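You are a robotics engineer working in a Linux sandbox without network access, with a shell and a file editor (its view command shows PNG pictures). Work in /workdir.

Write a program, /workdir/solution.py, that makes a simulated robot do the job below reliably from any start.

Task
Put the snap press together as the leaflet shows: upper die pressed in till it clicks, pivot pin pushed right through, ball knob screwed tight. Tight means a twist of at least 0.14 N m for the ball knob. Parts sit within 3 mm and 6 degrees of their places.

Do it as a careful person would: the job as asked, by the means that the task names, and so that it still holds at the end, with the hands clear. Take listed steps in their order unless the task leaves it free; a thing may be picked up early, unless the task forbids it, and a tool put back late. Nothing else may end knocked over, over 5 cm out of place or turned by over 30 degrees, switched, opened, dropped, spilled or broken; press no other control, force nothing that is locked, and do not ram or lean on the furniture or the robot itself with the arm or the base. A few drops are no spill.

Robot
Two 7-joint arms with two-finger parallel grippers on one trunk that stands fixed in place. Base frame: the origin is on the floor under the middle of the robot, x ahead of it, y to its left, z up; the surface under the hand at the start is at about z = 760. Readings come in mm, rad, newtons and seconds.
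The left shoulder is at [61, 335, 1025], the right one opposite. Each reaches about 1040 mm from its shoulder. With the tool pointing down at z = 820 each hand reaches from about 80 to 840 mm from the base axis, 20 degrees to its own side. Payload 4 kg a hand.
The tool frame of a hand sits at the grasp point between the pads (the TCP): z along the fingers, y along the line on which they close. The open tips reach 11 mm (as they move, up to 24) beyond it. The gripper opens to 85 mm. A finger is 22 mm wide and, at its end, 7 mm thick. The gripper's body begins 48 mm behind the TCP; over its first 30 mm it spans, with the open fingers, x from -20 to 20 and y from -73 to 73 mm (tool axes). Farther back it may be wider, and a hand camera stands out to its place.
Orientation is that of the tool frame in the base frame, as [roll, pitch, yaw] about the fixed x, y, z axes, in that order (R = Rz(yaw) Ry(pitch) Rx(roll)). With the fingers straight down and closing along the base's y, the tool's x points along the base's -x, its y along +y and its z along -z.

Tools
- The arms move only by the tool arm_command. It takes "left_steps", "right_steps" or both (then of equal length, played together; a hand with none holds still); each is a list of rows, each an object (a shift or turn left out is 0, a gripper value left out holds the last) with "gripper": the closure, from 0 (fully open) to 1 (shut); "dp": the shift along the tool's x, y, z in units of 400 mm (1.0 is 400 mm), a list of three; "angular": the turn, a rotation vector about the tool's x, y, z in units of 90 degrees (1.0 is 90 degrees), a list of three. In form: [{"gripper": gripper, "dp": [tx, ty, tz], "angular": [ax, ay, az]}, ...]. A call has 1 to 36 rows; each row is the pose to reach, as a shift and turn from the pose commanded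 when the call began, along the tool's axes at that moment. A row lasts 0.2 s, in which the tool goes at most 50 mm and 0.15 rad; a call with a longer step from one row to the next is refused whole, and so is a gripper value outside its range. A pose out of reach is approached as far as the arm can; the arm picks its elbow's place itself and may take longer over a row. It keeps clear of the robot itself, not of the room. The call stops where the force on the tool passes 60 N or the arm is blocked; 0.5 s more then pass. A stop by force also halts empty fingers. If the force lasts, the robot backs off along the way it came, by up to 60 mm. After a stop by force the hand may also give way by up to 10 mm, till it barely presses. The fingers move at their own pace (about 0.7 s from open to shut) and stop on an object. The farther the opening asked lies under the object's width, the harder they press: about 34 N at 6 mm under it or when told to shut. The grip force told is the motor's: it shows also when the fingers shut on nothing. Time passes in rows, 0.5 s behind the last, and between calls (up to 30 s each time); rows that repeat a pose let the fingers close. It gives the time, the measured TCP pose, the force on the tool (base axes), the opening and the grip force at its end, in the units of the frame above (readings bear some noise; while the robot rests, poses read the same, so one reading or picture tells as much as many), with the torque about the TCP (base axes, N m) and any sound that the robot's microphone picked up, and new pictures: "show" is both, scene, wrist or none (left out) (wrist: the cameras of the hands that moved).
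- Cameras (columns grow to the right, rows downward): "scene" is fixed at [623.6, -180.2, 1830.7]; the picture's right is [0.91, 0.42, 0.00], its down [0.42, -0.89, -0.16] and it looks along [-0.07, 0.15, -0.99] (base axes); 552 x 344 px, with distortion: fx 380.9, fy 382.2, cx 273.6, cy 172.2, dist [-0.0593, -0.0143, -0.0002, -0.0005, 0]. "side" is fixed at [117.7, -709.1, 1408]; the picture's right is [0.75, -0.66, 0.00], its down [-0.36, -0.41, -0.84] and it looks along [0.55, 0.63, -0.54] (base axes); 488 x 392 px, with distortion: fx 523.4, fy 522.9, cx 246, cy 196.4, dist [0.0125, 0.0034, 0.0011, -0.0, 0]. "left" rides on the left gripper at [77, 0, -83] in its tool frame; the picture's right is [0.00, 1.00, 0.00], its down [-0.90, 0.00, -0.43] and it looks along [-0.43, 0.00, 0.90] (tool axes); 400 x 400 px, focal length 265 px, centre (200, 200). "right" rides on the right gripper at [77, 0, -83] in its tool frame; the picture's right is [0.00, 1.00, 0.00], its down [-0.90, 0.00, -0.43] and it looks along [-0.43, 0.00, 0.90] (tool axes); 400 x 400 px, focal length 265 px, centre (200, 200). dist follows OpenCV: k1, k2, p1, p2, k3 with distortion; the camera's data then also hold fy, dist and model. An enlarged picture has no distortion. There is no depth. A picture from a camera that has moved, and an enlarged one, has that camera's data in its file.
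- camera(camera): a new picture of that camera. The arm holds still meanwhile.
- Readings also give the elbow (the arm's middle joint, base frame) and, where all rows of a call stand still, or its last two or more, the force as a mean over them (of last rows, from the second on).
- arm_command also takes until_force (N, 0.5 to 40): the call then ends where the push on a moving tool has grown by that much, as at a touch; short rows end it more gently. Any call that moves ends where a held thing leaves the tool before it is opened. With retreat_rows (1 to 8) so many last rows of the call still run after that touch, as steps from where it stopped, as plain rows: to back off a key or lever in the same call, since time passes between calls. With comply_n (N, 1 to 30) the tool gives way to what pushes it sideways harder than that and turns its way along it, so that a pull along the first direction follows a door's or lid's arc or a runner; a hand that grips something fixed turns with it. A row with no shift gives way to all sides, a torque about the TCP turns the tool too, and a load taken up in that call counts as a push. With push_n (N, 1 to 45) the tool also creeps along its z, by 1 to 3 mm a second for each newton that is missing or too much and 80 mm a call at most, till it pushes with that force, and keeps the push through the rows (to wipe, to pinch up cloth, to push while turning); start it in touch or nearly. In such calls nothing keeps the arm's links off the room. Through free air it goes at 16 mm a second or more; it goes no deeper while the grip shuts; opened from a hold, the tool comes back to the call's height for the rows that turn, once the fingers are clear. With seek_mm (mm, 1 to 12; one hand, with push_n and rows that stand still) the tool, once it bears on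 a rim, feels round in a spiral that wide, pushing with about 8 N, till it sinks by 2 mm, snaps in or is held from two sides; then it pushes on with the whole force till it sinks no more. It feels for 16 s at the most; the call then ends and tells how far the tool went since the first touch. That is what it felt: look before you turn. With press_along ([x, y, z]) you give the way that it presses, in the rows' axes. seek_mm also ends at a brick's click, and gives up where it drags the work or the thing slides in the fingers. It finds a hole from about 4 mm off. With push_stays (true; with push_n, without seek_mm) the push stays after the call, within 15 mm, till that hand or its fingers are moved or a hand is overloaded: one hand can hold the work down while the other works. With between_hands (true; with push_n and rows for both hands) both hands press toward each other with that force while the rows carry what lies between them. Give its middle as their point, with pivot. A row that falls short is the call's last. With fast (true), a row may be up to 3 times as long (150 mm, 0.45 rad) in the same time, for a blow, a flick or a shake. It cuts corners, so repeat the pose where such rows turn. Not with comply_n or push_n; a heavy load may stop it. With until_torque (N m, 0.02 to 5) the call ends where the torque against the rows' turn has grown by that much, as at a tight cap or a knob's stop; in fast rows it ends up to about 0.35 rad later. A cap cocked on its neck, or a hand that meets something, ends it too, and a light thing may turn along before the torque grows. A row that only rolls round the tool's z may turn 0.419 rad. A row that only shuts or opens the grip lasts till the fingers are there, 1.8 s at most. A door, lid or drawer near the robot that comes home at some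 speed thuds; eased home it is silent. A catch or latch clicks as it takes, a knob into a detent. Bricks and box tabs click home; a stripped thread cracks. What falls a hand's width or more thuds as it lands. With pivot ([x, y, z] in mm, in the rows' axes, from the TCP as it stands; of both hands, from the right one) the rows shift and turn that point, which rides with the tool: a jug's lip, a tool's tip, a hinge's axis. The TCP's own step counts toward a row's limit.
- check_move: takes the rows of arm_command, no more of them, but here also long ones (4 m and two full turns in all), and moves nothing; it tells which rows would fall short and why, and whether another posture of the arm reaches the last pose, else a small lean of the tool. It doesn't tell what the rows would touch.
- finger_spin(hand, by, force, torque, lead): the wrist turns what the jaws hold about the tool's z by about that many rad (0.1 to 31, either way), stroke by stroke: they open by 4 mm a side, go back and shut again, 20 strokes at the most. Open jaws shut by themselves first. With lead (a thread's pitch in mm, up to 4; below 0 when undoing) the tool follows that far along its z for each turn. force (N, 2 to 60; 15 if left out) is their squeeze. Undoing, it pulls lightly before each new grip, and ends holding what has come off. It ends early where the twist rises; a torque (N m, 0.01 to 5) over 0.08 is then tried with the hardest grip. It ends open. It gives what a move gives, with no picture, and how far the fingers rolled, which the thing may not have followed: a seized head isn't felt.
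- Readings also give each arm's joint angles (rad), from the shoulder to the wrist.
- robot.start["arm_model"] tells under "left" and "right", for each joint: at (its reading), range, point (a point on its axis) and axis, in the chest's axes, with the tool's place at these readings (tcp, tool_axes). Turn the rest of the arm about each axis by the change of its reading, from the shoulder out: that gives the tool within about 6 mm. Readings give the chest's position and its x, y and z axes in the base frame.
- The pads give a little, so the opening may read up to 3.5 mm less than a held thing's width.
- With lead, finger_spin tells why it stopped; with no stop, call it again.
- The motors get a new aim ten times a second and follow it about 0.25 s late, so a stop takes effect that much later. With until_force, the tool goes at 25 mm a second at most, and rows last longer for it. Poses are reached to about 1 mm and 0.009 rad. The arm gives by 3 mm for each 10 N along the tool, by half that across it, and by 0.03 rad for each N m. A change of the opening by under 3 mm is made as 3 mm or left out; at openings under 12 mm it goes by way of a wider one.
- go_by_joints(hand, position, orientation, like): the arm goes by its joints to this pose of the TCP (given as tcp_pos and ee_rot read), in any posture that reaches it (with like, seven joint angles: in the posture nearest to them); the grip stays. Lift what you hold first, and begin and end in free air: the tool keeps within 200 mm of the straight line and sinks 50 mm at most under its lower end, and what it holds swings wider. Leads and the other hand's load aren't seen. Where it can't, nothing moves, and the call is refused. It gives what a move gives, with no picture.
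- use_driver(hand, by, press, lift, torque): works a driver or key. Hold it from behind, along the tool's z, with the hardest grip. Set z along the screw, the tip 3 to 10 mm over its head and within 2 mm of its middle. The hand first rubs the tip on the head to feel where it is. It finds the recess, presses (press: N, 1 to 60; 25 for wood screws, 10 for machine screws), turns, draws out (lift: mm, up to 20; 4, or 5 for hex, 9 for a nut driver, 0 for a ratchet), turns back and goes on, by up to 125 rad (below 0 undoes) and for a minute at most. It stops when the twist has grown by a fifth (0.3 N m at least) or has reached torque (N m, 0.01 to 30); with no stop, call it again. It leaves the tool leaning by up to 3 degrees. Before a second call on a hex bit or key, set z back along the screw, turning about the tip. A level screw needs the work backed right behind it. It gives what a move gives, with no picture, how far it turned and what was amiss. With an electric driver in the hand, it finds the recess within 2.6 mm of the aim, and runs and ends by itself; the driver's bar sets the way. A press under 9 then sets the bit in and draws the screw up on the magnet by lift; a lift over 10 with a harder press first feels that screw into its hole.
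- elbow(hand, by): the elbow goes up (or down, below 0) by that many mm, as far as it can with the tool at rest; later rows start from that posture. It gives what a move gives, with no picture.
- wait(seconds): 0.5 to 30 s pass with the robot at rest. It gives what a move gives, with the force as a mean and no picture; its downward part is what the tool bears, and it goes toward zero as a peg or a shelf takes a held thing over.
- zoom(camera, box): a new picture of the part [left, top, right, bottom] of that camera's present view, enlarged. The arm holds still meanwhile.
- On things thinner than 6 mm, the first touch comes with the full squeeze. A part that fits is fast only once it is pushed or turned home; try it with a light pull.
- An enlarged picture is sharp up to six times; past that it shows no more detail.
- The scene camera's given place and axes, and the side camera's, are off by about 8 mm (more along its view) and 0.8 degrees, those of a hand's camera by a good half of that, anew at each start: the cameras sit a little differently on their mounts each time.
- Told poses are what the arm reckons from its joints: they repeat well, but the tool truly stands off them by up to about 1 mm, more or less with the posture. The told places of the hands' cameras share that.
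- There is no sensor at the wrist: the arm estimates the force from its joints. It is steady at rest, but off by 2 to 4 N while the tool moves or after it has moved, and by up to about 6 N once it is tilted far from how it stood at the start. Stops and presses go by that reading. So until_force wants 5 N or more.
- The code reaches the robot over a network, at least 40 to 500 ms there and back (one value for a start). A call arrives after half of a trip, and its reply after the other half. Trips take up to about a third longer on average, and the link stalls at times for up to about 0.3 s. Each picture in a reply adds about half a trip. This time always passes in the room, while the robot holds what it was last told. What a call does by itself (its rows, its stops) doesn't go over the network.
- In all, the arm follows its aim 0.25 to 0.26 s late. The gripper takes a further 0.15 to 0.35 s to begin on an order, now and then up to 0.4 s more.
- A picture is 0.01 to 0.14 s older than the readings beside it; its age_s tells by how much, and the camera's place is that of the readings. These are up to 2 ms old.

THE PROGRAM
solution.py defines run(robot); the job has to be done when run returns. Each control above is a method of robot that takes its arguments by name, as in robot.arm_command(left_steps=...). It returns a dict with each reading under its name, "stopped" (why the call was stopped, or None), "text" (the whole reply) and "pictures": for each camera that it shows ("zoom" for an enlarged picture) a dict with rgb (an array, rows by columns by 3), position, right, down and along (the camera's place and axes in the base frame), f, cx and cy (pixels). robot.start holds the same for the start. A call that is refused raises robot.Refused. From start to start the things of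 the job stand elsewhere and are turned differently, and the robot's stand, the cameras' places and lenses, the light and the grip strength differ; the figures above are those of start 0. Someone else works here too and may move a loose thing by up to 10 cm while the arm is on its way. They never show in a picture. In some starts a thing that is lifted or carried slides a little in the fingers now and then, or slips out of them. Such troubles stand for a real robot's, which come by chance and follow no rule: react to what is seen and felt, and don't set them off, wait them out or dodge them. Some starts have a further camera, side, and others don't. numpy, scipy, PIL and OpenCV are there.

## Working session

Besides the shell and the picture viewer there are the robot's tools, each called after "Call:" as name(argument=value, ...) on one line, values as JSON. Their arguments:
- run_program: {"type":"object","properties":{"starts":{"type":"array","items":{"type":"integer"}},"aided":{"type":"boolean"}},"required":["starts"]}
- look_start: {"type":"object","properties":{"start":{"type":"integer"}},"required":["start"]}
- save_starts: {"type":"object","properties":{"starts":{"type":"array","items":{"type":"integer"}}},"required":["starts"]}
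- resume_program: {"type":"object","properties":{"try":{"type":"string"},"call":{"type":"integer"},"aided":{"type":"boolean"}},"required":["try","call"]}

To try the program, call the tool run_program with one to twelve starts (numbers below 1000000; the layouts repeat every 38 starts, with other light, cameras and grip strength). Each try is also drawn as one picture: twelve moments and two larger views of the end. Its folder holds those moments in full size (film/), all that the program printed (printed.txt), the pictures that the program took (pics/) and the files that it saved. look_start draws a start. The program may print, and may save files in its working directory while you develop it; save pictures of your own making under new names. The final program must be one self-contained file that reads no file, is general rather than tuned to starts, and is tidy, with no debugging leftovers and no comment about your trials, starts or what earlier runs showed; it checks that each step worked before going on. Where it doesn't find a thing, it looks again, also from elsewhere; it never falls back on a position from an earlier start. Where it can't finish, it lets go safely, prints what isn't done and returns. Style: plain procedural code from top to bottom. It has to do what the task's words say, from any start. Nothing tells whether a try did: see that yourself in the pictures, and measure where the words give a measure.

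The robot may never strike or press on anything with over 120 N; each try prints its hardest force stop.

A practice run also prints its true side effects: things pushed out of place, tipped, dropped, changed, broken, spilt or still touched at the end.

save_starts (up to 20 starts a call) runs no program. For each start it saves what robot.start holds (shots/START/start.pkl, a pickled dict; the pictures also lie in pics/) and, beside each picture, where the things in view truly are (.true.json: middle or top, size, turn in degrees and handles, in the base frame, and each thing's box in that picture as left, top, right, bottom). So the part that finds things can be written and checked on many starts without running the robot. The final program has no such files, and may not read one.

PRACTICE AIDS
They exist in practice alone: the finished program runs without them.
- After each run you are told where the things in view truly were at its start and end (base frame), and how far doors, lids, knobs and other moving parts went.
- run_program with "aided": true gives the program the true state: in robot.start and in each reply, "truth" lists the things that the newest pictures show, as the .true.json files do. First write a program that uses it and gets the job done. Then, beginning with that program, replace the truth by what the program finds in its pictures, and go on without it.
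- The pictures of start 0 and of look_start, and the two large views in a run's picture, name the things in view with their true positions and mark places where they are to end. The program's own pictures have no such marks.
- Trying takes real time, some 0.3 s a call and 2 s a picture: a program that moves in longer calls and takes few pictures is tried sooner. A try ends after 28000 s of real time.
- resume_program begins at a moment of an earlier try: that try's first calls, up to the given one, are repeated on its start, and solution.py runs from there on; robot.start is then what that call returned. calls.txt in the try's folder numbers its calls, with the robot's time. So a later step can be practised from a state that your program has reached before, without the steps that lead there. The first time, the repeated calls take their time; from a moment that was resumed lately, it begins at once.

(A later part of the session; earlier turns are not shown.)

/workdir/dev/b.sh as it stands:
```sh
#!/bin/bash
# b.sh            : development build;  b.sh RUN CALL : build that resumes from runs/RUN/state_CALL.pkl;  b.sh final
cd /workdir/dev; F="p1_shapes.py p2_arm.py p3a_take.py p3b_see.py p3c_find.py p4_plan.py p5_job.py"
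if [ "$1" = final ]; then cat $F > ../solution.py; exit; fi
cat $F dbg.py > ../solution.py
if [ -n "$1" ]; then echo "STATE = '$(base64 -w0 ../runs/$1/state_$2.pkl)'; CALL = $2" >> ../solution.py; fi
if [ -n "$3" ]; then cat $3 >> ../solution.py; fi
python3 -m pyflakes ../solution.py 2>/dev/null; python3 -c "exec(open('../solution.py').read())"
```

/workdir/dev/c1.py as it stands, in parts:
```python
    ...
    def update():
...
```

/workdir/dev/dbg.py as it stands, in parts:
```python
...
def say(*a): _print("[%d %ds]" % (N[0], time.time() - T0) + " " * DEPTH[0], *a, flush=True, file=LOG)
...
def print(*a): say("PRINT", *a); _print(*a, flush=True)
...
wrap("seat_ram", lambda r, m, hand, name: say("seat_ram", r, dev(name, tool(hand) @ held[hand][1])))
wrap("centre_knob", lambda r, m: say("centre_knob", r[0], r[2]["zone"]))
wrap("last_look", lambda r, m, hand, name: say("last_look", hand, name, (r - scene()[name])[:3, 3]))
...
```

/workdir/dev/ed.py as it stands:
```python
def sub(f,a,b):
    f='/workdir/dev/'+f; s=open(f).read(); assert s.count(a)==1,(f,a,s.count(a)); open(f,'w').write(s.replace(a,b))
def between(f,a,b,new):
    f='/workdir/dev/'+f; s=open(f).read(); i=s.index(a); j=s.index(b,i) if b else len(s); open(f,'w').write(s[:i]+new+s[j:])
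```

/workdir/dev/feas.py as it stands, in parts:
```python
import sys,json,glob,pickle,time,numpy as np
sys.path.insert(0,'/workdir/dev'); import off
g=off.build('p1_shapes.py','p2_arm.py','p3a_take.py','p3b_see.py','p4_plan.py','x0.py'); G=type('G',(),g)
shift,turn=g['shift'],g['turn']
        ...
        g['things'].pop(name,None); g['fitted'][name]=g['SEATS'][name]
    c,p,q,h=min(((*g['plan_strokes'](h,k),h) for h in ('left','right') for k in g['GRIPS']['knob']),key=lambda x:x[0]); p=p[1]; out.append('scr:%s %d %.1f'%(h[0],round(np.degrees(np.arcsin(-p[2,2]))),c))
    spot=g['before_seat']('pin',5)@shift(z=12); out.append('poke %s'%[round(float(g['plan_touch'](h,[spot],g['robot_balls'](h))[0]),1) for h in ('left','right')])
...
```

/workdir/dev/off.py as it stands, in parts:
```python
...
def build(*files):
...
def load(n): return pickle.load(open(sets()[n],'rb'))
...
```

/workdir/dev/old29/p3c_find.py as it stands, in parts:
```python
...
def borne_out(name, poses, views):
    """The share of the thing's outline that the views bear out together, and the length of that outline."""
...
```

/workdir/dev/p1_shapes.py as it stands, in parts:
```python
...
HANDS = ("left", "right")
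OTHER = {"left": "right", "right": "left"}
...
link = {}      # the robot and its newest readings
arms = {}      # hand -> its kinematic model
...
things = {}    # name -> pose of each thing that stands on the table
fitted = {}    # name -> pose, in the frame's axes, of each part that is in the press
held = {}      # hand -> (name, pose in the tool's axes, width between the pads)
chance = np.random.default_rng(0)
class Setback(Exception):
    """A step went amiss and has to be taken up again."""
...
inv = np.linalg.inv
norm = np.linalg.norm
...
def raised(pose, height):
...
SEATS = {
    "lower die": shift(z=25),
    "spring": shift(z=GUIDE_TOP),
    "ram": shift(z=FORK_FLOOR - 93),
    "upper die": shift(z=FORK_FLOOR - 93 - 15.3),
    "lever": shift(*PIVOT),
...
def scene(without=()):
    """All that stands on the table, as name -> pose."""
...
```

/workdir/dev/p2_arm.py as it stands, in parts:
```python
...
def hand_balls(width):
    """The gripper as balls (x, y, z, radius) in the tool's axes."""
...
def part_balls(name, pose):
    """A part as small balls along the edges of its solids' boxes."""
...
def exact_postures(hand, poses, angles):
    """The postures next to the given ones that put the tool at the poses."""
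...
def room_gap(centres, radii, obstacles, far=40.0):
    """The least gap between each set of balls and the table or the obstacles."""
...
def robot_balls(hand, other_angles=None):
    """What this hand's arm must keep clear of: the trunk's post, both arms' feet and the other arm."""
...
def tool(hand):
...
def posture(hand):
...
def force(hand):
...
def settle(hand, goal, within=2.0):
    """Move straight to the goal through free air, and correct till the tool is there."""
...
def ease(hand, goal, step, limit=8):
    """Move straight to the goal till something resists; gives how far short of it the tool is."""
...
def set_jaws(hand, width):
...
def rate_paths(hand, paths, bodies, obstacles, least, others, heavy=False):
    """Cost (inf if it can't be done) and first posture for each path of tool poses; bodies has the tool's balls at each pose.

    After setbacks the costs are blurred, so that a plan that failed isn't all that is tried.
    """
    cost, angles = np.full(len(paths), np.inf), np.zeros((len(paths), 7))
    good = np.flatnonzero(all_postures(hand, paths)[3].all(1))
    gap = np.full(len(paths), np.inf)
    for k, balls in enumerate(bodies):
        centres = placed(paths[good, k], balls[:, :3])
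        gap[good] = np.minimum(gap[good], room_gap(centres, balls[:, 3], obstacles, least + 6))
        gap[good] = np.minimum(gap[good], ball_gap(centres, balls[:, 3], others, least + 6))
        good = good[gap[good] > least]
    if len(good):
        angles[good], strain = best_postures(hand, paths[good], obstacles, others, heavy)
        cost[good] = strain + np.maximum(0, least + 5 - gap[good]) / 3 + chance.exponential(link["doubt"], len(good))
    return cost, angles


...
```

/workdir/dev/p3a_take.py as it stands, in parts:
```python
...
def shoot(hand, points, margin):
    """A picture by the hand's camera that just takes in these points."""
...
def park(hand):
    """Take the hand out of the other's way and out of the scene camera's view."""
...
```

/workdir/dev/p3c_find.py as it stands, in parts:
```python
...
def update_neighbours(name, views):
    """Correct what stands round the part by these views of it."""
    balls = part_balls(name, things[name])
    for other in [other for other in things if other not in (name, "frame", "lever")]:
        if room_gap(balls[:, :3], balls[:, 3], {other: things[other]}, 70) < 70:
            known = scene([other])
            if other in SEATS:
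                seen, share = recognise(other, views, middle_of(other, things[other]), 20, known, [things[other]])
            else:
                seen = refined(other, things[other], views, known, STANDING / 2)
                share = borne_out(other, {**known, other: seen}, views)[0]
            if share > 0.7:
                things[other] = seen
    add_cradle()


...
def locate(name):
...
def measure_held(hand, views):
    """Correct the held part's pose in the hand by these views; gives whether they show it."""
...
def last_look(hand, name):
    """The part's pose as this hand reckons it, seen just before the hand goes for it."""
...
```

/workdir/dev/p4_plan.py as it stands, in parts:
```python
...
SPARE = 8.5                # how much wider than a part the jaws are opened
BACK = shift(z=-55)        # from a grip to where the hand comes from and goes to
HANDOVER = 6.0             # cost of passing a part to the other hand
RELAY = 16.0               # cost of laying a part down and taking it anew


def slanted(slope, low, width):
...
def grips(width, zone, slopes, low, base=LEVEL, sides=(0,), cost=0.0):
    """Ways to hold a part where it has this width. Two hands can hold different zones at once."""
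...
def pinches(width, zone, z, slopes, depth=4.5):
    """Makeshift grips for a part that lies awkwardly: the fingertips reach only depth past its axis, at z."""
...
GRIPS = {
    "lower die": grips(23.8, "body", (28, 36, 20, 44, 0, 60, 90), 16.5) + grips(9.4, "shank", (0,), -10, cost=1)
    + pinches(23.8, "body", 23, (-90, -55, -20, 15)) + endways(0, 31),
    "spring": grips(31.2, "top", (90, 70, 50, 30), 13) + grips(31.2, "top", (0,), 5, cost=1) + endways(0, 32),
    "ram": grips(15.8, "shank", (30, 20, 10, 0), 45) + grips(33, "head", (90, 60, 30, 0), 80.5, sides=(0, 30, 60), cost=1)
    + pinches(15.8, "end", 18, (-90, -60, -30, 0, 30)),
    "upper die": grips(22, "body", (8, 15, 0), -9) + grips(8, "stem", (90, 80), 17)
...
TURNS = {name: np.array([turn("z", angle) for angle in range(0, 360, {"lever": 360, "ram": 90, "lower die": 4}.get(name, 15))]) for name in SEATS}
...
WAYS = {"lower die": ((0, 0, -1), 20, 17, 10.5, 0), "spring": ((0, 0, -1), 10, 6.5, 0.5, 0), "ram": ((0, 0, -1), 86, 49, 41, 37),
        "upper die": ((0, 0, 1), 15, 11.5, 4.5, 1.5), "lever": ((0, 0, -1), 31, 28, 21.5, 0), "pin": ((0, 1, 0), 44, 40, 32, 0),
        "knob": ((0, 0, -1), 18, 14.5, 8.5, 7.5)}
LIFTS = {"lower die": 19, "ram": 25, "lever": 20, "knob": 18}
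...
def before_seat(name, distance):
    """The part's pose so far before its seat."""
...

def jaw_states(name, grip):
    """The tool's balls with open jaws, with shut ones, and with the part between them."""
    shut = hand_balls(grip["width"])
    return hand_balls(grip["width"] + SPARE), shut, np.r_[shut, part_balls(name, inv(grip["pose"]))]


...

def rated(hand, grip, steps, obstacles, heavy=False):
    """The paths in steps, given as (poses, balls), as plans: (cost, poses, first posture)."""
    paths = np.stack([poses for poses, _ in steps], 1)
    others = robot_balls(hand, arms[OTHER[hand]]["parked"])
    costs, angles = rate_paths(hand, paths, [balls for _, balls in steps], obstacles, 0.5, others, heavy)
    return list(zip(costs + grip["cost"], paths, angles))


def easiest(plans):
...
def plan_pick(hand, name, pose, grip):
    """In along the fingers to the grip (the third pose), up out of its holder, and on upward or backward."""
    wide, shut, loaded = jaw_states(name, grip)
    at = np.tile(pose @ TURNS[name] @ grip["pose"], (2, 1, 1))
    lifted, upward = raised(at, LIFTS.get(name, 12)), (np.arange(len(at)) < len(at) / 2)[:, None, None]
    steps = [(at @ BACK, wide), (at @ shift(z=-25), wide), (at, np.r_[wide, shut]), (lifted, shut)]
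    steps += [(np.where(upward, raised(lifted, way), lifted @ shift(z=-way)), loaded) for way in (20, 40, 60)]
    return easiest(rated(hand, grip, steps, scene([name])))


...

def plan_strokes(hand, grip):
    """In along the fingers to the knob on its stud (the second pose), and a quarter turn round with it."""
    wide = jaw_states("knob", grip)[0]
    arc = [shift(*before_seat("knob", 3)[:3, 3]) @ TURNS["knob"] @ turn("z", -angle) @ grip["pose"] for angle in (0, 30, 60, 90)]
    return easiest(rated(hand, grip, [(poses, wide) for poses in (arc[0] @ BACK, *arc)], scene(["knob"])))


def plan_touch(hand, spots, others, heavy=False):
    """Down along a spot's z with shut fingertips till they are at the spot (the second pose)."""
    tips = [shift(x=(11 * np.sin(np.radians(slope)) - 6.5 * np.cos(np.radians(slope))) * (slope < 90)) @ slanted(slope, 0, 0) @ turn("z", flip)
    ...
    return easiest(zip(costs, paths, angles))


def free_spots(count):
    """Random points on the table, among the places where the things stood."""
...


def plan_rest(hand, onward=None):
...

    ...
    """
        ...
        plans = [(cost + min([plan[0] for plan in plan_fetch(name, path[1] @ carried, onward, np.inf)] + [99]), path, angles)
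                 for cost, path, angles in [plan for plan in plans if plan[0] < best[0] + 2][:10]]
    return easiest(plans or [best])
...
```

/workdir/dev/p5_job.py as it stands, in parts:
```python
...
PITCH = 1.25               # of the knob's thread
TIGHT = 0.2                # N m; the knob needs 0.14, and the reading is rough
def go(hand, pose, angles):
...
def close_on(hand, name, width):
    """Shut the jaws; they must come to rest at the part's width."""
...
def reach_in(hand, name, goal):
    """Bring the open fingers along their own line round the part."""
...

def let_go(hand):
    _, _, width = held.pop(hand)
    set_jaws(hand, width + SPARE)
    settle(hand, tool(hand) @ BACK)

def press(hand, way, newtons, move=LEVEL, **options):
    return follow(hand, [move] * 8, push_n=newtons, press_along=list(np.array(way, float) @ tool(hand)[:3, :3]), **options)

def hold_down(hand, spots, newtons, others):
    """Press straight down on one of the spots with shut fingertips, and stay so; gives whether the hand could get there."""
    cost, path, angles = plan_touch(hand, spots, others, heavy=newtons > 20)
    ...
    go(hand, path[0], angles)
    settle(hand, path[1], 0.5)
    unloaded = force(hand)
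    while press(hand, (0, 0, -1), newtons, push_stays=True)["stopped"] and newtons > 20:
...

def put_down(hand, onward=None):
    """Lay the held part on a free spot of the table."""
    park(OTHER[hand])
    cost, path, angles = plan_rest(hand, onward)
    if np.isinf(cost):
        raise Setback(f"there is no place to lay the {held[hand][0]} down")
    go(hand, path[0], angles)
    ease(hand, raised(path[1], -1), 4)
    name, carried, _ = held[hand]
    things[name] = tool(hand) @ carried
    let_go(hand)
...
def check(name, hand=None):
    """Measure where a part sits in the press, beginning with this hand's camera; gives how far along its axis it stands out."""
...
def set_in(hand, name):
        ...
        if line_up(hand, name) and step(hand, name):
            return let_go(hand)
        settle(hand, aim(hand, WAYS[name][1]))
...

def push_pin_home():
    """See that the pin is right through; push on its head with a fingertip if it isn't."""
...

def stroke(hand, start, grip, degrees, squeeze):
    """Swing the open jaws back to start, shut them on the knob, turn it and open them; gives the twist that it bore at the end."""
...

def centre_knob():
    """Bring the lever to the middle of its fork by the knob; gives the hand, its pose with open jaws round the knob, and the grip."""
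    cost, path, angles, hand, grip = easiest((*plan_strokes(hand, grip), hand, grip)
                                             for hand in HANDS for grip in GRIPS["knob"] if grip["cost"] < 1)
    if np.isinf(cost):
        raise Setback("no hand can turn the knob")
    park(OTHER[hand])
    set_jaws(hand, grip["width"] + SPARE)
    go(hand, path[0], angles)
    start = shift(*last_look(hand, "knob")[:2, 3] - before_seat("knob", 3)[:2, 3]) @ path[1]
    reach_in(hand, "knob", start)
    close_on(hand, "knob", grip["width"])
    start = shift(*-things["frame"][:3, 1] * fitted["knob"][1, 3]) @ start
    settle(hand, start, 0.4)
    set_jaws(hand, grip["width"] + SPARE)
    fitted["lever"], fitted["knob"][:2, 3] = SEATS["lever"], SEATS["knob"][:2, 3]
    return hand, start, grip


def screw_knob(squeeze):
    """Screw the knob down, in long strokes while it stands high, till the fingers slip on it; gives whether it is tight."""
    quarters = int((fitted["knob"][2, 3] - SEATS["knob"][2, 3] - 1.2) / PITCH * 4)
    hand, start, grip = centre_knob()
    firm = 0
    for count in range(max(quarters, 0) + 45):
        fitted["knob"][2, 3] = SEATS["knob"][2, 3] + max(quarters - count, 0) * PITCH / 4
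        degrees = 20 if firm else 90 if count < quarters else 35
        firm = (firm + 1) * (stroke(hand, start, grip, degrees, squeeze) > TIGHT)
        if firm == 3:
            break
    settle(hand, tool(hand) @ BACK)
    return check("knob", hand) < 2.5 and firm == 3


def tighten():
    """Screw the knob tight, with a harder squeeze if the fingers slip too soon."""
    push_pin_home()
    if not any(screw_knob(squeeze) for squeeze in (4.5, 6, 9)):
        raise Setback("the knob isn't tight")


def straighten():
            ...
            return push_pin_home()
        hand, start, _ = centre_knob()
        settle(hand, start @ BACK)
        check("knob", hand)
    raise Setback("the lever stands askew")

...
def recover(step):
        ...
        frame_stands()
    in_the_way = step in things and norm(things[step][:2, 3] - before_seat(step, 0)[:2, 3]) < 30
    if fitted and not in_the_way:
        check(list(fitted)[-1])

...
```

```bash
cd /workdir/dev; mkdir -p old39; cp p*.py dbg.py old39/; cat > /tmp/e.py <<'E'
import sys; sys.path.insert(0,'/workdir/dev')
from ed import *
# --- ram release
sub('p4_plan.py','''def jaw_states(name, grip):
    """The tool's balls with open jaws, with shut ones, and with the part between them."""
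    shut = hand_balls(grip["width"])
    return hand_balls(grip["width"] + SPARE), shut, np.r_[shut, part_balls(name, inv(grip["pose"]))]
''','''def over_seat(name, pose):
    """Whether the part stands in the press, at its seat or somewhat above or below it."""
    return norm((pose - before_seat(name, 0))[:3, 3] * (1, 1, 0.5)) < 30


def lift_of(name, pose):
    """How far the part has to rise to be free of what it stands in."""
    if over_seat(name, pose) and WAYS[name][0][2] < 0:
        return max(12, (before_seat(name, WAYS[name][1]) - pose)[2, 3])
    return LIFTS.get(name, 12)


def jaw_states(name, grip, at_seat=False):
    """The tool's balls with open jaws, with shut ones, and with the part between them."""
    shut = hand_balls(grip["width"])
    return hand_balls(parted(name, grip["width"], at_seat)), shut, np.r_[shut, part_balls(name, inv(grip["pose"]))]


def parted(name, width, at_seat):
    """The opening that lets a part go. At its seat the ram drops, and its head has to pass between the fingers."""
    return (RAM_HEAD if name == "ram" and at_seat else width) + SPARE
''')
sub('p4_plan.py','''RELAY = 16.0 ''','''RAM_HEAD = 33.0            # the width of the ram's head
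RELAY = 16.0 ''')
sub('p4_plan.py','''HANDOVER = 6.0             # cost of passing a part to the other hand
RAM_HEAD = 33.0            # the width of the ram's head
''','''RAM_HEAD = 33.0            # the width of the ram's head
HANDOVER = 6.0             # cost of passing a part to the other hand
''')
sub('p4_plan.py','''grips(33, "head", (90, 60, 30, 0), 80.5, sides=(0, 30, 60), cost=1)
''','''grips(RAM_HEAD, "head", (90, 60, 30, 0), 80.5, sides=(0, 30, 60), cost=1)
    + grips(RAM_HEAD, "head", (60, 30), 85, cost=6) ''')
sub('p4_plan.py','''cost=6)     + pinches(15.8''','''cost=6) + pinches(15.8''')
sub('p4_plan.py','raised(at, LIFTS.get(name, 12))','raised(at, lift_of(name, pose))')
sub('p4_plan.py','''    wide, shut, loaded = jaw_states(name, grip)
    _, wait, clear, _, end = WAYS[name]''','''    wide, shut, loaded = jaw_states(name, grip, at_seat=True)
    _, wait, clear, _, end = WAYS[name]''')
sub('p5_job.py','''def let_go(hand):
    _, _, width = held.pop(hand)
    set_jaws(hand, width + SPARE)
''','''def let_go(hand, at_seat=False):
    name, _, width = held.pop(hand)
    set_jaws(hand, parted(name, width, at_seat))
''')
sub('p5_job.py','return let_go(hand)','return let_go(hand, at_seat=True)')
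# --- recover
sub('p5_job.py','''    in_the_way = step in things and norm(things[step][:2, 3] - before_seat(step, 0)[:2, 3]) < 30
    if fitted and not in_the_way:
''','''    if step in things and over_seat(step, things[step]):
        locate(step)
    if fitted and not (step in things and over_seat(step, things[step])):
''')
sub('p5_job.py','''    park(OTHER[hand])
    return measure_held(hand, [shoot(hand, points, 22)] + views)
''','''    park(OTHER[hand])
    views = [shoot(hand, points, 22)] + views
    if not measure_held(hand, views):
        return False
    if name == "ram" and borne_out("spring", {**scene(), name: tool(hand) @ held[hand][1]}, views)[0] < 0.35:
        check("spring")
    return True
''')
# --- carries
sub('p2_arm.py','''        cost[good] = strain + np.maximum(0, least + 5 - gap[good]) / 3 + chance.exponential(link["doubt"], len(good))
''','''        cost[good] = strain + np.maximum(0, least + 5 - gap[good]) / 3 + chance.exponential(link["doubt"], len(good))
        cost[good] += 0.2 * abs(angles[good] - posture(hand)).sum(1) * (hand in held)
''')
sub('p4_plan.py','''[plan for plan in plans if plan[0] < best[0] + 2][:10]]''','''sorted(plans, key=lambda plan: plan[0])[:10] if cost < best[0] + 3]''')
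# --- hold_down
between('p5_job.py','''    settle(hand, path[1], 0.5)
    unloaded = force(hand)''','def put_down','''    for push in newtons * np.array([1, 0.85, 0.7, 0.55]):
        settle(hand, path[1], 0.5)
        unloaded = force(hand)
        if not press(hand, (0, 0, -1), push, push_stays=True)["stopped"]:
            sideways = (force(hand) - unloaded) * (1, 1, 0)
            if not press(hand, (0, 0, -1), push, shift(*sideways / 3 @ tool(hand)[:3, :3]), push_stays=True)["stopped"]:
                return True
    settle(hand, path[0])
    return False


''')
sub('p5_job.py','''and stay so; gives whether the hand could get there."""''','''and stay so; gives whether the hand could do that."""''')
sub('p5_job.py','push_n=newtons,','push_n=float(newtons),')
# --- pin guard
sub('p4_plan.py','''def rated(hand, grip, steps, obstacles, heavy=False):
    """The paths in steps, given as (poses, balls), as plans: (cost, poses, first posture)."""
    paths = np.stack([poses for poses, _ in steps], 1)
    others = robot_balls(hand, arms[OTHER[hand]]["parked"])
''','''def rated(hand, grip, steps, obstacles, heavy=False, other_angles=None):
    """The paths in steps, given as (poses, balls), as plans: (cost, poses, first posture)."""
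    paths = np.stack([poses for poses, _ in steps], 1)
    others = robot_balls(hand, arms[OTHER[hand]]["parked"] if other_angles is None else other_angles)
''')
between('p4_plan.py','def plan_strokes','def plan_touch','''def plan_strokes(hand, grip, other_angles):
    """In along the fingers to the knob on its stud (the second pose), and a quarter turn round with it."""
    wide = jaw_states("knob", grip)[0]
    arc = [shift(*before_seat("knob", 3)[:3, 3]) @ TURNS["knob"] @ turn("z", -angle) @ grip["pose"] for angle in (0, 30, 60, 90)]
    return easiest(rated(hand, grip, [(poses, wide) for poses in (arc[0] @ BACK, *arc)], scene(["knob"]), other_angles=other_angles))


''')
sub('p4_plan.py','''def free_spots(count):''','''def plan_poke(hand, out):
    """Shut fingertips to just before the head of the pin, which stands out so far."""
    return plan_touch(hand, [before_seat("pin", out + 3) @ shift(z=12)], robot_balls(hand, arms[OTHER[hand]]["parked"]))


def plan_turning():
    """The easiest way to turn the knob, as (cost, path, posture, hand, grip, guard).

    The guard is a plan for the other hand to keep the loose pin from working out, or None if it can't get there.
    """
    plans = []
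    for hand in HANDS:
        other, poke = OTHER[hand], plan_poke(OTHER[hand], 0)
        choices = [(UNGUARDED, None, arms[other]["parked"])]
        if np.isfinite(poke[0]):
            choices.append((poke[0] / 2, poke, exact_postures(other, poke[1][1], poke[2])[0]))
        for (extra, guard, other_angles), grip in itertools.product(choices, GRIPS["knob"]):
            if grip["cost"] < 1:
                cost, path, angles = plan_strokes(hand, grip, other_angles)
                plans.append((cost + extra, path, angles, hand, grip, guard))
    return easiest(plans)


def free_spots(count):''')
sub('p4_plan.py','''RELAY = 16.0               # cost of laying a part down and taking it anew
''','''RELAY = 16.0               # cost of laying a part down and taking it anew
UNGUARDED = 8.0            # cost of turning the knob with no finger on the pin
''')
between('p5_job.py','def push_pin_home','def stroke','''def poke_pin(hand, path, angles, depth):
    """Bring shut fingertips before the pin's head, and go on along the pin by this depth."""
    park(OTHER[hand])
    set_jaws(hand, 0)
    go(hand, path[0], angles)
    settle(hand, path[1], 0.5)
    ease(hand, shift(*things["frame"][:3, 1] * depth) @ path[1], 1)


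def push_pin_home():
    """See that the pin is right through; push on its head with a fingertip if it isn't."""
    for allowed in (1.2, 1.6, 2, 2.4):
        if (out := check("pin")) < allowed:
            return
        cost, path, angles, hand = easiest((*plan_poke(hand, out), hand) for hand in HANDS)
        if np.isfinite(cost):
            poke_pin(hand, path, angles, out + 4.5)
            settle(hand, path[0])
            fitted["pin"] = SEATS["pin"]
    raise Setback("the pin isn't right through")


''')
between('p5_job.py','def centre_knob','def tighten','''def centre_knob():
    """Bring the lever to the middle of its fork by the knob, with a finger of the other hand before the pin's head.

    Gives the hand, its pose with open jaws round the knob, the grip, and the other hand's plan.
    """
    cost, path, angles, hand, grip, guard = plan_turning()
    if np.isinf(cost):
        raise Setback("no hand can turn the knob")
    if guard:
        poke_pin(OTHER[hand], *guard[1:], 2.3)
    else:
        park(OTHER[hand])
    set_jaws(hand, grip["width"] + SPARE)
    go(hand, path[0], angles)
    start = shift(*last_look(hand, "knob")[:2, 3] - before_seat("knob", 3)[:2, 3]) @ path[1]
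    reach_in(hand, "knob", start)
    close_on(hand, "knob", grip["width"])
    start = shift(*-things["frame"][:3, 1] * fitted["knob"][1, 3]) @ start
    settle(hand, start, 0.4)
    set_jaws(hand, grip["width"] + SPARE)
    fitted["lever"], fitted["knob"][:2, 3] = SEATS["lever"], SEATS["knob"][:2, 3]
    return hand, start, grip, guard


def leave_knob(hand, guard):
    """Draw both hands away; gives how far the knob stands above its seat."""
    settle(hand, tool(hand) @ BACK)
    if guard:
        settle(OTHER[hand], guard[1][0])
    return check("knob", hand)


def screw_knob(squeeze):
    """Screw the knob down, in long strokes while it stands high, till the fingers slip on it; gives whether it is tight."""
    quarters = int((fitted["knob"][2, 3] - SEATS["knob"][2, 3] - 1.2) / PITCH * 4)
    hand, start, grip, guard = centre_knob()
    firm = []
    for count in range(max(quarters, 0) + 45):
        fitted["knob"][2, 3] = SEATS["knob"][2, 3] + max(quarters - count, 0) * PITCH / 4
        degrees = 20 if any(firm[-1:]) else 90 if count < quarters else 35
        firm.append(stroke(hand, start, grip, degrees, squeeze) > TIGHT)
        if tight := sum(firm[-4:]) == 3 and all(firm[-2:]):
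            break
    return leave_knob(hand, guard) < 2.5 and tight


''')
sub('p5_job.py','''        hand, start, _ = centre_knob()
        settle(hand, start @ BACK)
        check("knob", hand)
''','''        hand, _, _, guard = centre_knob()
        leave_knob(hand, guard)
''')
sub('p3c_find.py','''    balls = part_balls(name, things[name])
    for other in [other for other in things if other not in (name, "frame", "lever")]:
        if room_gap(balls[:, :3], balls[:, 3], {other: things[other]}, 70) < 70:
''','''    balls = part_balls(name, raised(things[name], 100))
    for other in [other for other in things if other not in (name, "frame", "lever")]:
        if room_gap(balls[:, :3], balls[:, 3], {other: raised(things[other], 100)}, 70) < 70:
''')
sub('dbg.py','say("centre_knob", r[0], r[2]["zone"])','say("centre_knob", r[0], r[2]["zone"], "guard", r[3] and "%.1f" % r[3][0], force(OTHER[r[0]]))')
sub('feas.py',"""    c,p,q,h=min(((*g['plan_strokes'](h,k),h) for h in ('left','right') for k in g['GRIPS']['knob']),key=lambda x:x[0]); p=p[1]; out.append('scr:%s %d %.1f'%(h[0],round(np.degrees(np.arcsin(-p[2,2]))),c))""",
"""    g['link'].update(left_opening=85,right_opening=85); c,p,q,h,k,gu=g['plan_turning'](); p=p[1]; out.append('scr:%s %d %.1f guard %s'%(h[0],round(np.degrees(np.arcsin(-p[2,2]))),c,gu and round(gu[0],1)))""")
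E
python3 /tmp/e.py && ./b.sh && grep -n '"ram":' -A2 p4_plan.py | head -5; (python3 feas.py 0 1 2 3 4 5 6 7 8 9 > /tmp/f1.txt 2>&1 & python3 feas.py 10 11 12 13 14 15 16 17 18 19 > /tmp/f2.txt 2>&1; wait); cat /tmp/f1.txt /tmp/f2.txt | awk -F'|' '{print substr($1,1,3) $3 "|" $8 "|" $9}'
```

```text
39:    "ram": grips(15.8, "shank", (30, 20, 10, 0), 45) + grips(RAM_HEAD, "head", (90, 60, 30, 0), 80.5, sides=(0, 30, 60), cost=1)
40-    + grips(RAM_HEAD, "head", (60, 30), 85, cost=6) + pinches(15.8, "end", 18, (-90, -60, -30, 0, 30)),
41-    "upper die": grips(22, "body", (8, 15, 0), -9) + grips(8, "stem", (90, 80), 17)
--
51:TURNS = {name: np.array([turn("z", angle) for angle in range(0, 360, {"lever": 360, "ram": 90, "lower die": 4}.get(name, 15))]) for name in SEATS}
0 l ram:r shank/30f 1.5[4/14 h135 1s] seat 2.7 | scr:r 75 0.9 guard 0.8 | poke [0.1, inf] 25s
1 l ram:l shank/30 1.2[6/22 h125 3s] seat 2.7 | scr:l 90 0.6 guard 0.8 | poke [0.1, 0.1] 23s
2 l ram:l shank/30 1.5[4/13 h144 4s] seat 2.3 | scr:r 75 1.0 guard 0.9 | poke [0.3, inf] 24s
3 l ram:r shank/30f 1.0[2/5 h143 0s] seat 1.7 | scr:l 75 0.9 guard 0.7 | poke [0.1, 0.1] 29s
4 l ram:l shank/30f 0.8[2/11 h97 0s] seat 1.7 | scr:r 75 0.9 guard 0.7 | poke [0.1, 0.1] 26s
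5 l ram:l shank/30 1.5[2/7 h116 1s] seat 1.6 | scr:r 60 1.3 guard 0.7 | poke [0.1, 0.3] 18s
6 l ram:r shank/30f 0.8[3/14 h201 1s] seat 1.9 | scr:r 75 0.9 guard 0.7 | poke [0.1, 0.1] 21s
7 l ram:r shank/30f 1.0[2/9 h59 0s] seat 2.1 | scr:l 75 0.9 guard 0.7 | poke [0.1, 0.1] 17s
8 l ram:r shank/30f 0.8[1/4 h174 0s] seat 1.8 | scr:l 75 0.9 guard 0.7 | poke [0.1, 0.1] 16s
9 l ram:l shank/30 1.0[2/8 h114 1s] seat 1.6 | scr:r 45 2.4 guard 0.7 | poke [0.1, 0.3] 15s
10  ram:l shank/30 1.7[3/12 h82 2s] seat 2.3 | scr:r 75 1.4 guard 1.8 | poke [1.2, inf] 22s
12  ram:l shank/30 1.0[3/8 h110 1s] seat 2.3 | scr:l 75 0.9 guard 0.8 | poke [inf, 0.1] 23s
13  ram:l shank/30 0.9[2/6 h145 1s] seat 1.5 | scr:l 60 1.2 guard 0.8 | poke [0.1, 0.1] 18s
14  ram:r shank/30 0.8[2/8 h76 0s] seat 2.4 | scr:l 60 1.2 guard 0.8 | poke [inf, 0.1] 22s
15  ram:r shank/30 1.1[3/11 h53 0s] seat 2.3 | scr:l 90 0.9 guard 0.8 | poke [0.1, 0.1] 25s
16  ram:l shank/30 1.6[3/10 h75 0s] seat 2.0 | scr:l 60 2.3 guard 2.1 | poke [inf, 1.6] 16s
17  ram:l shank/30 1.0[3/8 h87 0s] seat 2.2 | scr:l 60 1.4 guard 0.8 | poke [inf, 0.1] 18s
18  ram:l shank/30f 0.9[3/13 h79 0s] seat 1.7 | scr:l 90 0.8 guard 0.8 | poke [0.1, 0.1] 22s
19  ram:l shank/30f 0.8[3/11 h141 0s] seat 1.7 | scr:l 90 0.7 guard 0.8 | poke [0.1, 0.1] 23s
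```

```bash
cd /workdir/dev; cat an.py; cat > /tmp/q.py <<'E'
import sys,glob,pickle,numpy as np
sys.path.insert(0,'/workdir/dev'); import off
g=off.build('p1_shapes.py','p2_arm.py','p3a_take.py','p3b_see.py','p3c_find.py','p4_plan.py')
for f in sorted(glob.glob('/workdir/runs/03[789]*/v*_m_ram.pkl')):
    S=pickle.load(open(f,'rb'))
    if not S['held'] or len(S['views'])<2 or 'spring' not in S['poses']: continue
    g['eyes'].update(S['eyes'])
    print(f[14:-10],'%.2f %d'%g['borne_out']('spring',S['poses'],S['views']),end=' | ')
E
python3 /tmp/q.py
```

```text
import sys,glob,pickle,numpy as np
sys.path.insert(0,'/workdir/dev'); import off
g=off.build('p1_shapes.py','p2_arm.py','p3a_take.py','p3b_see.py','p3c_find.py','p4_plan.py'); globals().update({k:v for k,v in g.items() if not k.startswith('__')})
np.set_printoptions(precision=2,suppress=True,linewidth=200)
def ld(run,pat):
    return [(f.split('/')[-1][:-4],pickle.load(open(f,'rb'))) for f in sorted(glob.glob(f'/workdir/runs/{run}*/{pat}.pkl'))]
def amt(P): return np.r_[P[:3,3],np.degrees(rotation_of(P))]
def use(d):
    for k in ('eyes','things','fitted','held'): g[k].clear(); g[k].update(d[k])
037_start51/v02 0.66 136 | 037_start51/v03 0.62 109 | 038_start51/v02 0.86 107 | 038_start51/v03 0.78 110 | 039_start117/v22 0.79 137 | 039_start77/v22 0.77 173 | 039_start77/v37 0.25 198 | 039_start78/v22 0.81 118 | 039_start80/v22 0.80 100 | 039_start81/v22 0.43 144 | 039_start82/v22 0.70 227 | 039_start84/v32 0.78 191 | 039_start87/v22 0.73 249 | 039_start93/v22 0.75 135 | 039_start93/v23 0.77 118 | 039_start93/v41 0.72 83 | 039_start94/v22 0.73 128 | 
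```

```bash
cd /workdir/dev; cat > /tmp/e.py <<'E'
import sys; sys.path.insert(0,'/workdir/dev')
from ed import *
sub('p5_job.py','''    if not measure_held(hand, views):
        return False
    if name == "ram" and borne_out("spring", {**scene(), name: tool(hand) @ held[hand][1]}, views)[0] < 0.35:
        check("spring")
    return True
''','''    shown = measure_held(hand, views)
    if name == "ram" and borne_out("spring", {**scene(), name: tool(hand) @ held[hand][1]}, views)[0] < 0.35 - link["doubt"] / 6:
        raise Setback("the spring doesn't show under the ram")
    return shown
''')
E
python3 /tmp/e.py && ./b.sh
df -h /workdir | tail -1; du -sh ../runs
```

```text
/dev/vda        252G  7.7G   74G  10% /
5.7G	../runs
```

Call:
run_program(starts=[83,85,86,88,89,90,91,92,95,115], aided=true)

```text
start 83: the program ran to its end; ended at 1518 s after 849 calls; force stops 0; side effects: none; picture: runs/040_start83/film.png
truly, at the start (base frame, mm): snap press frame middle [615.0, -107.0, 872.0], turned -48.0 degrees; lower die middle [712.0, 128.0, 786.0], turned -92.0 degrees; return spring middle [446.0, -52.0, 776.0], turned -68.0 degrees; square ram middle [713.0, 173.0, 812.0], turned -92.0 degrees; press lever middle [443.0, -252.0, 785.0], turned -85.0 degrees; pivot pin middle [615.0, -330.0, 778.0], turned -140.0 degrees; upper die middle [617.0, 199.0, 772.0], turned -101.0 degrees; ball knob middle [711.0, 83.0, 804.0], turned -92.0 degrees; lever rest middle [445.0, -269.0, 768.0], turned -85.0 degrees; die rack middle [712.0, 128.0, 779.0], turned -92.0 degrees
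truly, at the end (base frame, mm): snap press frame middle [615.0, -107.0, 872.0], turned -48.0 degrees; lower die middle [595.0, -85.0, 801.0], turned -108.0 degrees; return spring middle [595.0, -85.0, 928.0], turned -87.0 degrees; square ram middle [595.0, -85.0, 910.0], turned -138.0 degrees; press lever middle [594.0, -83.0, 974.0], turned -48.0 degrees; pivot pin middle [649.0, -150.0, 968.0], turned -49.0 degrees; upper die middle [595.0, -85.0, 860.0], turned -174.0 degrees; ball knob middle [529.0, -10.0, 997.0], turned -110.0 degrees; interfacing sheet middle [612.0, -763.0, 760.0], its own corners [[758.0, -989.0, 760.0], [855.0, -662.0, 760.0], [472.0, -545.0, 760.0], [375.0, -872.0, 761.0]], 100% lying open
The press is put together.

start 85: the program ran to its end; ended at 4486 s after 2209 calls; force stops 0; side effects: none; picture: runs/040_start85/film.png
truly, at the start (base frame, mm): snap press frame middle [655.0, 28.0, 872.0], turned 176.0 degrees; lower die middle [759.0, 187.0, 786.0], turned -102.0 degrees; return spring middle [647.0, 308.0, 776.0], turned 154.0 degrees; square ram middle [769.0, 231.0, 812.0], turned -102.0 degrees; press lever middle [503.0, -161.0, 785.0], turned -93.0 degrees; pivot pin middle [735.0, -211.0, 778.0], turned -126.0 degrees; upper die middle [567.0, 195.0, 772.0], turned -139.0 degrees; ball knob middle [750.0, 143.0, 804.0], turned -102.0 degrees; lever rest middle [502.0, -178.0, 768.0], turned -93.0 degrees
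truly, at the end (base frame, mm): snap press frame middle [656.0, 27.0, 872.0], turned 176.0 degrees; lower die middle [686.0, 25.0, 801.0], turned -146.0 degrees; return spring middle [687.0, 24.0, 928.0], turned 88.0 degrees; square ram middle [686.0, 25.0, 910.0], turned 175.0 degrees; press lever middle [503.0, -161.0, 785.0], turned -93.0 degrees; pivot pin middle [735.0, -211.0, 778.0], turned -126.0 degrees; upper die middle [585.0, -85.0, 771.0], turned 120.0 degrees; ball knob middle [750.0, 143.0, 804.0], turned -102.0 degrees; interfacing sheet middle [662.0, -663.0, 760.0], its own corners [[808.0, -889.0, 760.0], [905.0, -562.0, 760.0], [522.0, -445.0, 760.0], [425.0, -772.0, 761.0]], 100% lying open
upper die: the upper die didn't go in
upper die: the upper die didn't go in
upper die: the upper die didn't go in
upper die: the upper die didn't go in
upper die: the upper die didn't go in
upper die: the upper die didn't go in
upper die: the upper die didn't go in
upper die: the upper die didn't go in
upper die: the upper die didn't go in
Not done: upper die, lever, pin, knob, tightening, straightening.

start 86: the program ran to its end; ended at 1739 s after 982 calls; force stops 0; side effects: none; picture: runs/040_start86/film.png
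truly, at the start (base frame, mm): snap press frame middle [641.0, -29.0, 872.0], turned 101.0 degrees; lower die middle [694.0, 189.0, 786.0], turned -105.0 degrees; return spring middle [573.0, 314.0, 776.0], turned 41.0 degrees; square ram middle [705.0, 233.0, 812.0], turned -105.0 degrees; press lever middle [444.0, -267.0, 785.0], turned 72.0 degrees; pivot pin middle [665.0, -216.0, 778.0], turned -126.0 degrees; upper die middle [554.0, 155.0, 772.0], turned -88.0 degrees; ball knob middle [682.0, 146.0, 804.0], turned -105.0 degrees; lever rest middle [430.0, -209.0, 768.0], turned -108.0 degrees; die rack middle [694.0, 189.0, 779.0], turned -105.0 degrees
truly, at the end (base frame, mm): snap press frame middle [642.0, -28.0, 872.0], turned 102.0 degrees; lower die middle [648.0, -58.0, 801.0], turned -83.0 degrees; return spring middle [648.0, -58.0, 928.0], turned -6.0 degrees; square ram middle [648.0, -58.0, 910.0], turned -77.0 degrees; press lever middle [649.0, -61.0, 974.0], turned 102.0 degrees; pivot pin middle [634.0, 26.0, 968.0], turned -78.0 degrees; upper die middle [648.0, -58.0, 860.0], turned -45.0 degrees; ball knob middle [670.0, -157.0, 997.0], turned -64.0 degrees; interfacing sheet middle [612.0, -663.0, 760.0], its own corners [[759.0, -889.0, 760.0], [856.0, -562.0, 760.0], [472.0, -444.0, 760.0], [375.0, -772.0, 761.0]], 100% lying open
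The press is put together.

start 88: the program ran to its end; ended at 1493 s after 840 calls; force stops 0; side effects: none; picture: runs/040_start88/film.png
truly, at the start (base frame, mm): snap press frame middle [670.0, 8.0, 872.0], turned 42.0 degrees; lower die middle [582.0, 157.0, 786.0], turned -55.0 degrees; return spring middle [535.0, -103.0, 776.0], turned 145.0 degrees; square ram middle [556.0, 194.0, 812.0], turned -55.0 degrees; press lever middle [763.0, -239.0, 777.0], turned 47.0 degrees; pivot pin middle [741.0, -92.0, 778.0], turned -66.0 degrees; upper die middle [394.0, 213.0, 772.0], turned -28.0 degrees; ball knob middle [608.0, 120.0, 804.0], turned -55.0 degrees; die rack middle [582.0, 157.0, 779.0], turned -55.0 degrees; lever rest middle [598.0, -212.0, 768.0], turned -63.0 degrees
truly, at the end (base frame, mm): snap press frame middle [670.0, 8.0, 872.0], turned 42.0 degrees; lower die middle [648.0, -12.0, 801.0], turned -89.0 degrees; return spring middle [647.0, -12.0, 928.0], turned 158.0 degrees; square ram middle [648.0, -13.0, 910.0], turned -47.0 degrees; press lever middle [646.0, -14.0, 974.0], turned 42.0 degrees; pivot pin middle [712.0, 42.0, 968.0], turned 40.0 degrees; upper die middle [648.0, -13.0, 860.0], turned -45.0 degrees; ball knob middle [572.0, -79.0, 997.0], turned -74.0 degrees
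The press is put together.

start 89: the program ran to its end; ended at 1846 s after 919 calls; force stops 0; side effects: none; picture: runs/040_start89/film.png
truly, at the start (base frame, mm): snap press frame middle [676.0, -90.0, 872.0], turned -87.0 degrees; lower die middle [760.0, 158.0, 786.0], turned -94.0 degrees; return spring middle [586.0, 178.0, 776.0], turned 46.0 degrees; square ram middle [763.0, 203.0, 812.0], turned -94.0 degrees; press lever middle [405.0, -191.0, 768.0], turned 64.0 degrees; pivot pin middle [701.0, -276.0, 778.0], turned -69.0 degrees; upper die middle [642.0, 71.0, 772.0], turned -127.0 degrees; ball knob middle [756.0, 113.0, 804.0], turned -94.0 degrees; lever rest middle [473.0, -222.0, 768.0], turned -108.0 degrees
truly, at the end (base frame, mm): snap press frame middle [676.0, -90.0, 872.0], turned -87.0 degrees; lower die middle [674.0, -61.0, 801.0], turned -117.0 degrees; return spring middle [675.0, -60.0, 928.0], turned -12.0 degrees; square ram middle [674.0, -60.0, 910.0], turned -89.0 degrees; press lever middle [674.0, -59.0, 974.0], turned -87.0 degrees; pivot pin middle [675.0, -145.0, 968.0], turned -87.0 degrees; upper die middle [674.0, -60.0, 860.0], turned -139.0 degrees; ball knob middle [669.0, 39.0, 997.0], turned -71.0 degrees; interfacing sheet middle [662.0, -713.0, 760.0], its own corners [[808.0, -939.0, 760.0], [905.0, -612.0, 760.0], [522.0, -495.0, 760.0], [425.0, -822.0, 761.0]], 100% lying open
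The press is put together.

start 90: the program ran to its end; ended at 1735 s after 873 calls; force stops 0; side effects: none; picture: runs/040_start90/film.png
truly, at the start (base frame, mm): snap press frame middle [571.0, -111.0, 872.0], turned 53.0 degrees; lower die middle [635.0, 139.0, 786.0], turned -101.0 degrees; return spring middle [393.0, -90.0, 776.0], turned 43.0 degrees; square ram middle [643.0, 183.0, 812.0], turned -101.0 degrees; press lever middle [294.0, -350.0, 777.0], turned 80.0 degrees; pivot pin middle [487.0, -291.0, 778.0], turned -107.0 degrees; upper die middle [617.0, 34.0, 772.0], turned -109.0 degrees; ball knob middle [626.0, 95.0, 804.0], turned -101.0 degrees; pin cradle middle [495.0, -294.0, 769.0], turned -107.0 degrees; lever rest middle [373.0, -272.0, 768.0], turned -108.0 degrees; die rack middle [635.0, 139.0, 779.0], turned -101.0 degrees; snap press leaflet middle [850.0, 2.0, 893.0], turned -105.0 degrees
truly, at the end (base frame, mm): snap press frame middle [571.0, -111.0, 872.0], turned 53.0 degrees; lower die middle [553.0, -134.0, 801.0], turned -137.0 degrees; return spring middle [553.0, -135.0, 928.0], turned 23.0 degrees; square ram middle [553.0, -135.0, 910.0], turned -126.0 degrees; press lever middle [551.0, -136.0, 974.0], turned 52.0 degrees; pivot pin middle [607.0, -69.0, 968.0], turned 52.0 degrees; upper die middle [553.0, -135.0, 860.0], turned -100.0 degrees; ball knob middle [491.0, -214.0, 997.0], turned -154.0 degrees; interfacing sheet middle [562.0, -763.0, 760.0], its own corners [[709.0, -989.0, 760.0], [806.0, -662.0, 760.0], [422.0, -544.0, 760.0], [325.0, -872.0, 761.0]], 100% lying open
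The press is put together.

start 91: the program ran to its end; ended at 3282 s after 1576 calls; force stops 4, the hardest at 66 N; side effects: none; picture: runs/040_start91/film.png
truly, at the start (base frame, mm): snap press frame middle [648.0, 39.0, 872.0], turned -54.0 degrees; lower die middle [505.0, 261.0, 786.0], turned -44.0 degrees; return spring middle [540.0, -28.0, 776.0], turned -115.0 degrees; square ram middle [473.0, 293.0, 812.0], turned -44.0 degrees; press lever middle [626.0, -198.0, 785.0], turned 131.0 degrees; pivot pin middle [805.0, -98.0, 778.0], turned -51.0 degrees; upper die middle [387.0, 136.0, 772.0], turned -80.0 degrees; ball knob middle [537.0, 230.0, 804.0], turned -44.0 degrees; die rack middle [505.0, 261.0, 779.0], turned -44.0 degrees; lever rest middle [633.0, -239.0, 768.0], turned -41.0 degrees; snap press leaflet middle [738.0, 303.0, 893.0], turned -56.0 degrees
truly, at the end (base frame, mm): snap press frame middle [645.0, 37.0, 872.0], turned -52.0 degrees; lower die middle [627.0, 61.0, 801.0], turned -18.0 degrees; return spring middle [626.0, 62.0, 928.0], turned -81.0 degrees; square ram middle [626.0, 61.0, 910.0], turned -52.0 degrees; press lever middle [625.0, 63.0, 974.0], turned -52.0 degrees; pivot pin middle [676.0, -8.0, 968.0], turned -52.0 degrees; upper die middle [626.0, 61.0, 860.0], turned -96.0 degrees; ball knob middle [565.0, 141.0, 997.0], turned -22.0 degrees
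lower die: the right arm was stopped on its way
lower die: the lower die is no longer where it was
lower die: the lower die slipped out of the fingers
ram: the ram was not found
ram: the ram was not found
ram: the ram was not found
ram: the ram was not found
The press is put together.

start 92: the program ran to its end; ended at 2218 s after 1074 calls; force stops 0; side effects: none; picture: runs/040_start92/film.png
truly, at the start (base frame, mm): snap press frame middle [663.0, -32.0, 872.0], turned 72.0 degrees; lower die middle [731.0, 265.0, 786.0], turned -89.0 degrees; return spring middle [533.0, 20.0, 776.0], turned 76.0 degrees; square ram middle [730.0, 310.0, 812.0], turned -89.0 degrees; press lever middle [467.0, -238.0, 785.0], turned 125.0 degrees; pivot pin middle [504.0, -86.0, 778.0], turned -106.0 degrees; upper die middle [622.0, 184.0, 772.0], turned -85.0 degrees; ball knob middle [732.0, 220.0, 804.0], turned -89.0 degrees; lever rest middle [461.0, -220.0, 768.0], turned -112.0 degrees; pin cradle middle [512.0, -89.0, 769.0], turned -106.0 degrees
truly, at the end (base frame, mm): snap press frame middle [646.0, -30.0, 872.0], turned 61.0 degrees; lower die middle [631.0, -57.0, 801.0], turned -95.0 degrees; return spring middle [632.0, -58.0, 928.0], turned 31.0 degrees; square ram middle [632.0, -57.0, 910.0], turned -119.0 degrees; press lever middle [630.0, -59.0, 974.0], turned 61.0 degrees; pivot pin middle [676.0, 16.0, 968.0], turned 62.0 degrees; upper die middle [632.0, -57.0, 860.0], turned -140.0 degrees; ball knob middle [582.0, -144.0, 997.0], turned -162.0 degrees; lever rest middle [461.0, -214.0, 768.0], turned -112.0 degrees
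tightening: the fingers lost the knob
tightening: the fingers lost the knob
The press is put together.

start 95: the program ran to its end; ended at 1950 s after 885 calls; force stops 0; side effects: none; picture: runs/040_start95/film.png
truly, at the start (base frame, mm): snap press frame middle [467.0, -26.0, 872.0], turned -83.0 degrees; lower die middle [621.0, 153.0, 775.0], turned 167.0 degrees; return spring middle [513.0, -191.0, 776.0], turned -62.0 degrees; square ram middle [668.0, 192.0, 812.0], turned -90.0 degrees; press lever middle [401.0, -302.0, 785.0], turned -81.0 degrees; pivot pin middle [566.0, -330.0, 778.0], turned -70.0 degrees; upper die middle [506.0, 178.0, 772.0], turned -115.0 degrees; ball knob middle [669.0, 102.0, 804.0], turned -90.0 degrees; die rack middle [669.0, 147.0, 779.0], turned -90.0 degrees; lever rest middle [403.0, -319.0, 768.0], turned -81.0 degrees; pin cradle middle [574.0, -328.0, 769.0], turned -70.0 degrees
truly, at the end (base frame, mm): snap press frame middle [467.0, -26.0, 872.0], turned -83.0 degrees; lower die middle [463.0, 4.0, 801.0], turned 147.0 degrees; return spring middle [464.0, 4.0, 928.0], turned -39.0 degrees; square ram middle [463.0, 4.0, 910.0], turned -83.0 degrees; press lever middle [464.0, 6.0, 974.0], turned -83.0 degrees; pivot pin middle [470.0, -80.0, 968.0], turned -83.0 degrees; upper die middle [463.0, 4.0, 860.0], turned -130.0 degrees; ball knob middle [452.0, 104.0, 997.0], turned -142.0 degrees; interfacing sheet middle [562.0, -763.0, 760.0], its own corners [[708.0, -989.0, 760.0], [805.0, -662.0, 760.0], [422.0, -545.0, 760.0], [325.0, -872.0, 761.0]], 100% lying open; lever rest middle [403.0, -319.0, 768.0], turned -81.0 degrees
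upper die: the upper die slipped out of the fingers
The press is put together.

start 115: the program ran to its end; ended at 1932 s after 1068 calls; force stops 0; side effects: none; picture: runs/040_start115/film.png
truly, at the start (base frame, mm): snap press frame middle [573.0, 75.0, 872.0], turned -40.0 degrees; lower die middle [541.0, 294.0, 786.0], turned -57.0 degrees; return spring middle [482.0, 198.0, 776.0], turned 164.0 degrees; square ram middle [516.0, 332.0, 812.0], turned -57.0 degrees; press lever middle [618.0, -180.0, 785.0], turned -51.0 degrees; pivot pin middle [775.0, -4.0, 778.0], turned -73.0 degrees; upper die middle [420.0, 130.0, 772.0], turned -81.0 degrees; ball knob middle [566.0, 256.0, 804.0], turned -57.0 degrees; die rack middle [541.0, 294.0, 779.0], turned -57.0 degrees; snap press leaflet middle [750.0, 396.0, 893.0], turned -63.0 degrees
truly, at the end (base frame, mm): snap press frame middle [573.0, 75.0, 872.0], turned -40.0 degrees; lower die middle [551.0, 95.0, 801.0], turned -90.0 degrees; return spring middle [551.0, 96.0, 928.0], turned 155.0 degrees; square ram middle [551.0, 95.0, 910.0], turned 50.0 degrees; press lever middle [548.0, 97.0, 974.0], turned -40.0 degrees; pivot pin middle [612.0, 37.0, 968.0], turned -40.0 degrees; upper die middle [551.0, 95.0, 860.0], turned -11.0 degrees; ball knob middle [473.0, 160.0, 997.0], turned -67.0 degrees
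lever: the lever slipped out of the fingers
tightening: the right arm found no way
tightening: the right arm found no way
The press is put together.
```

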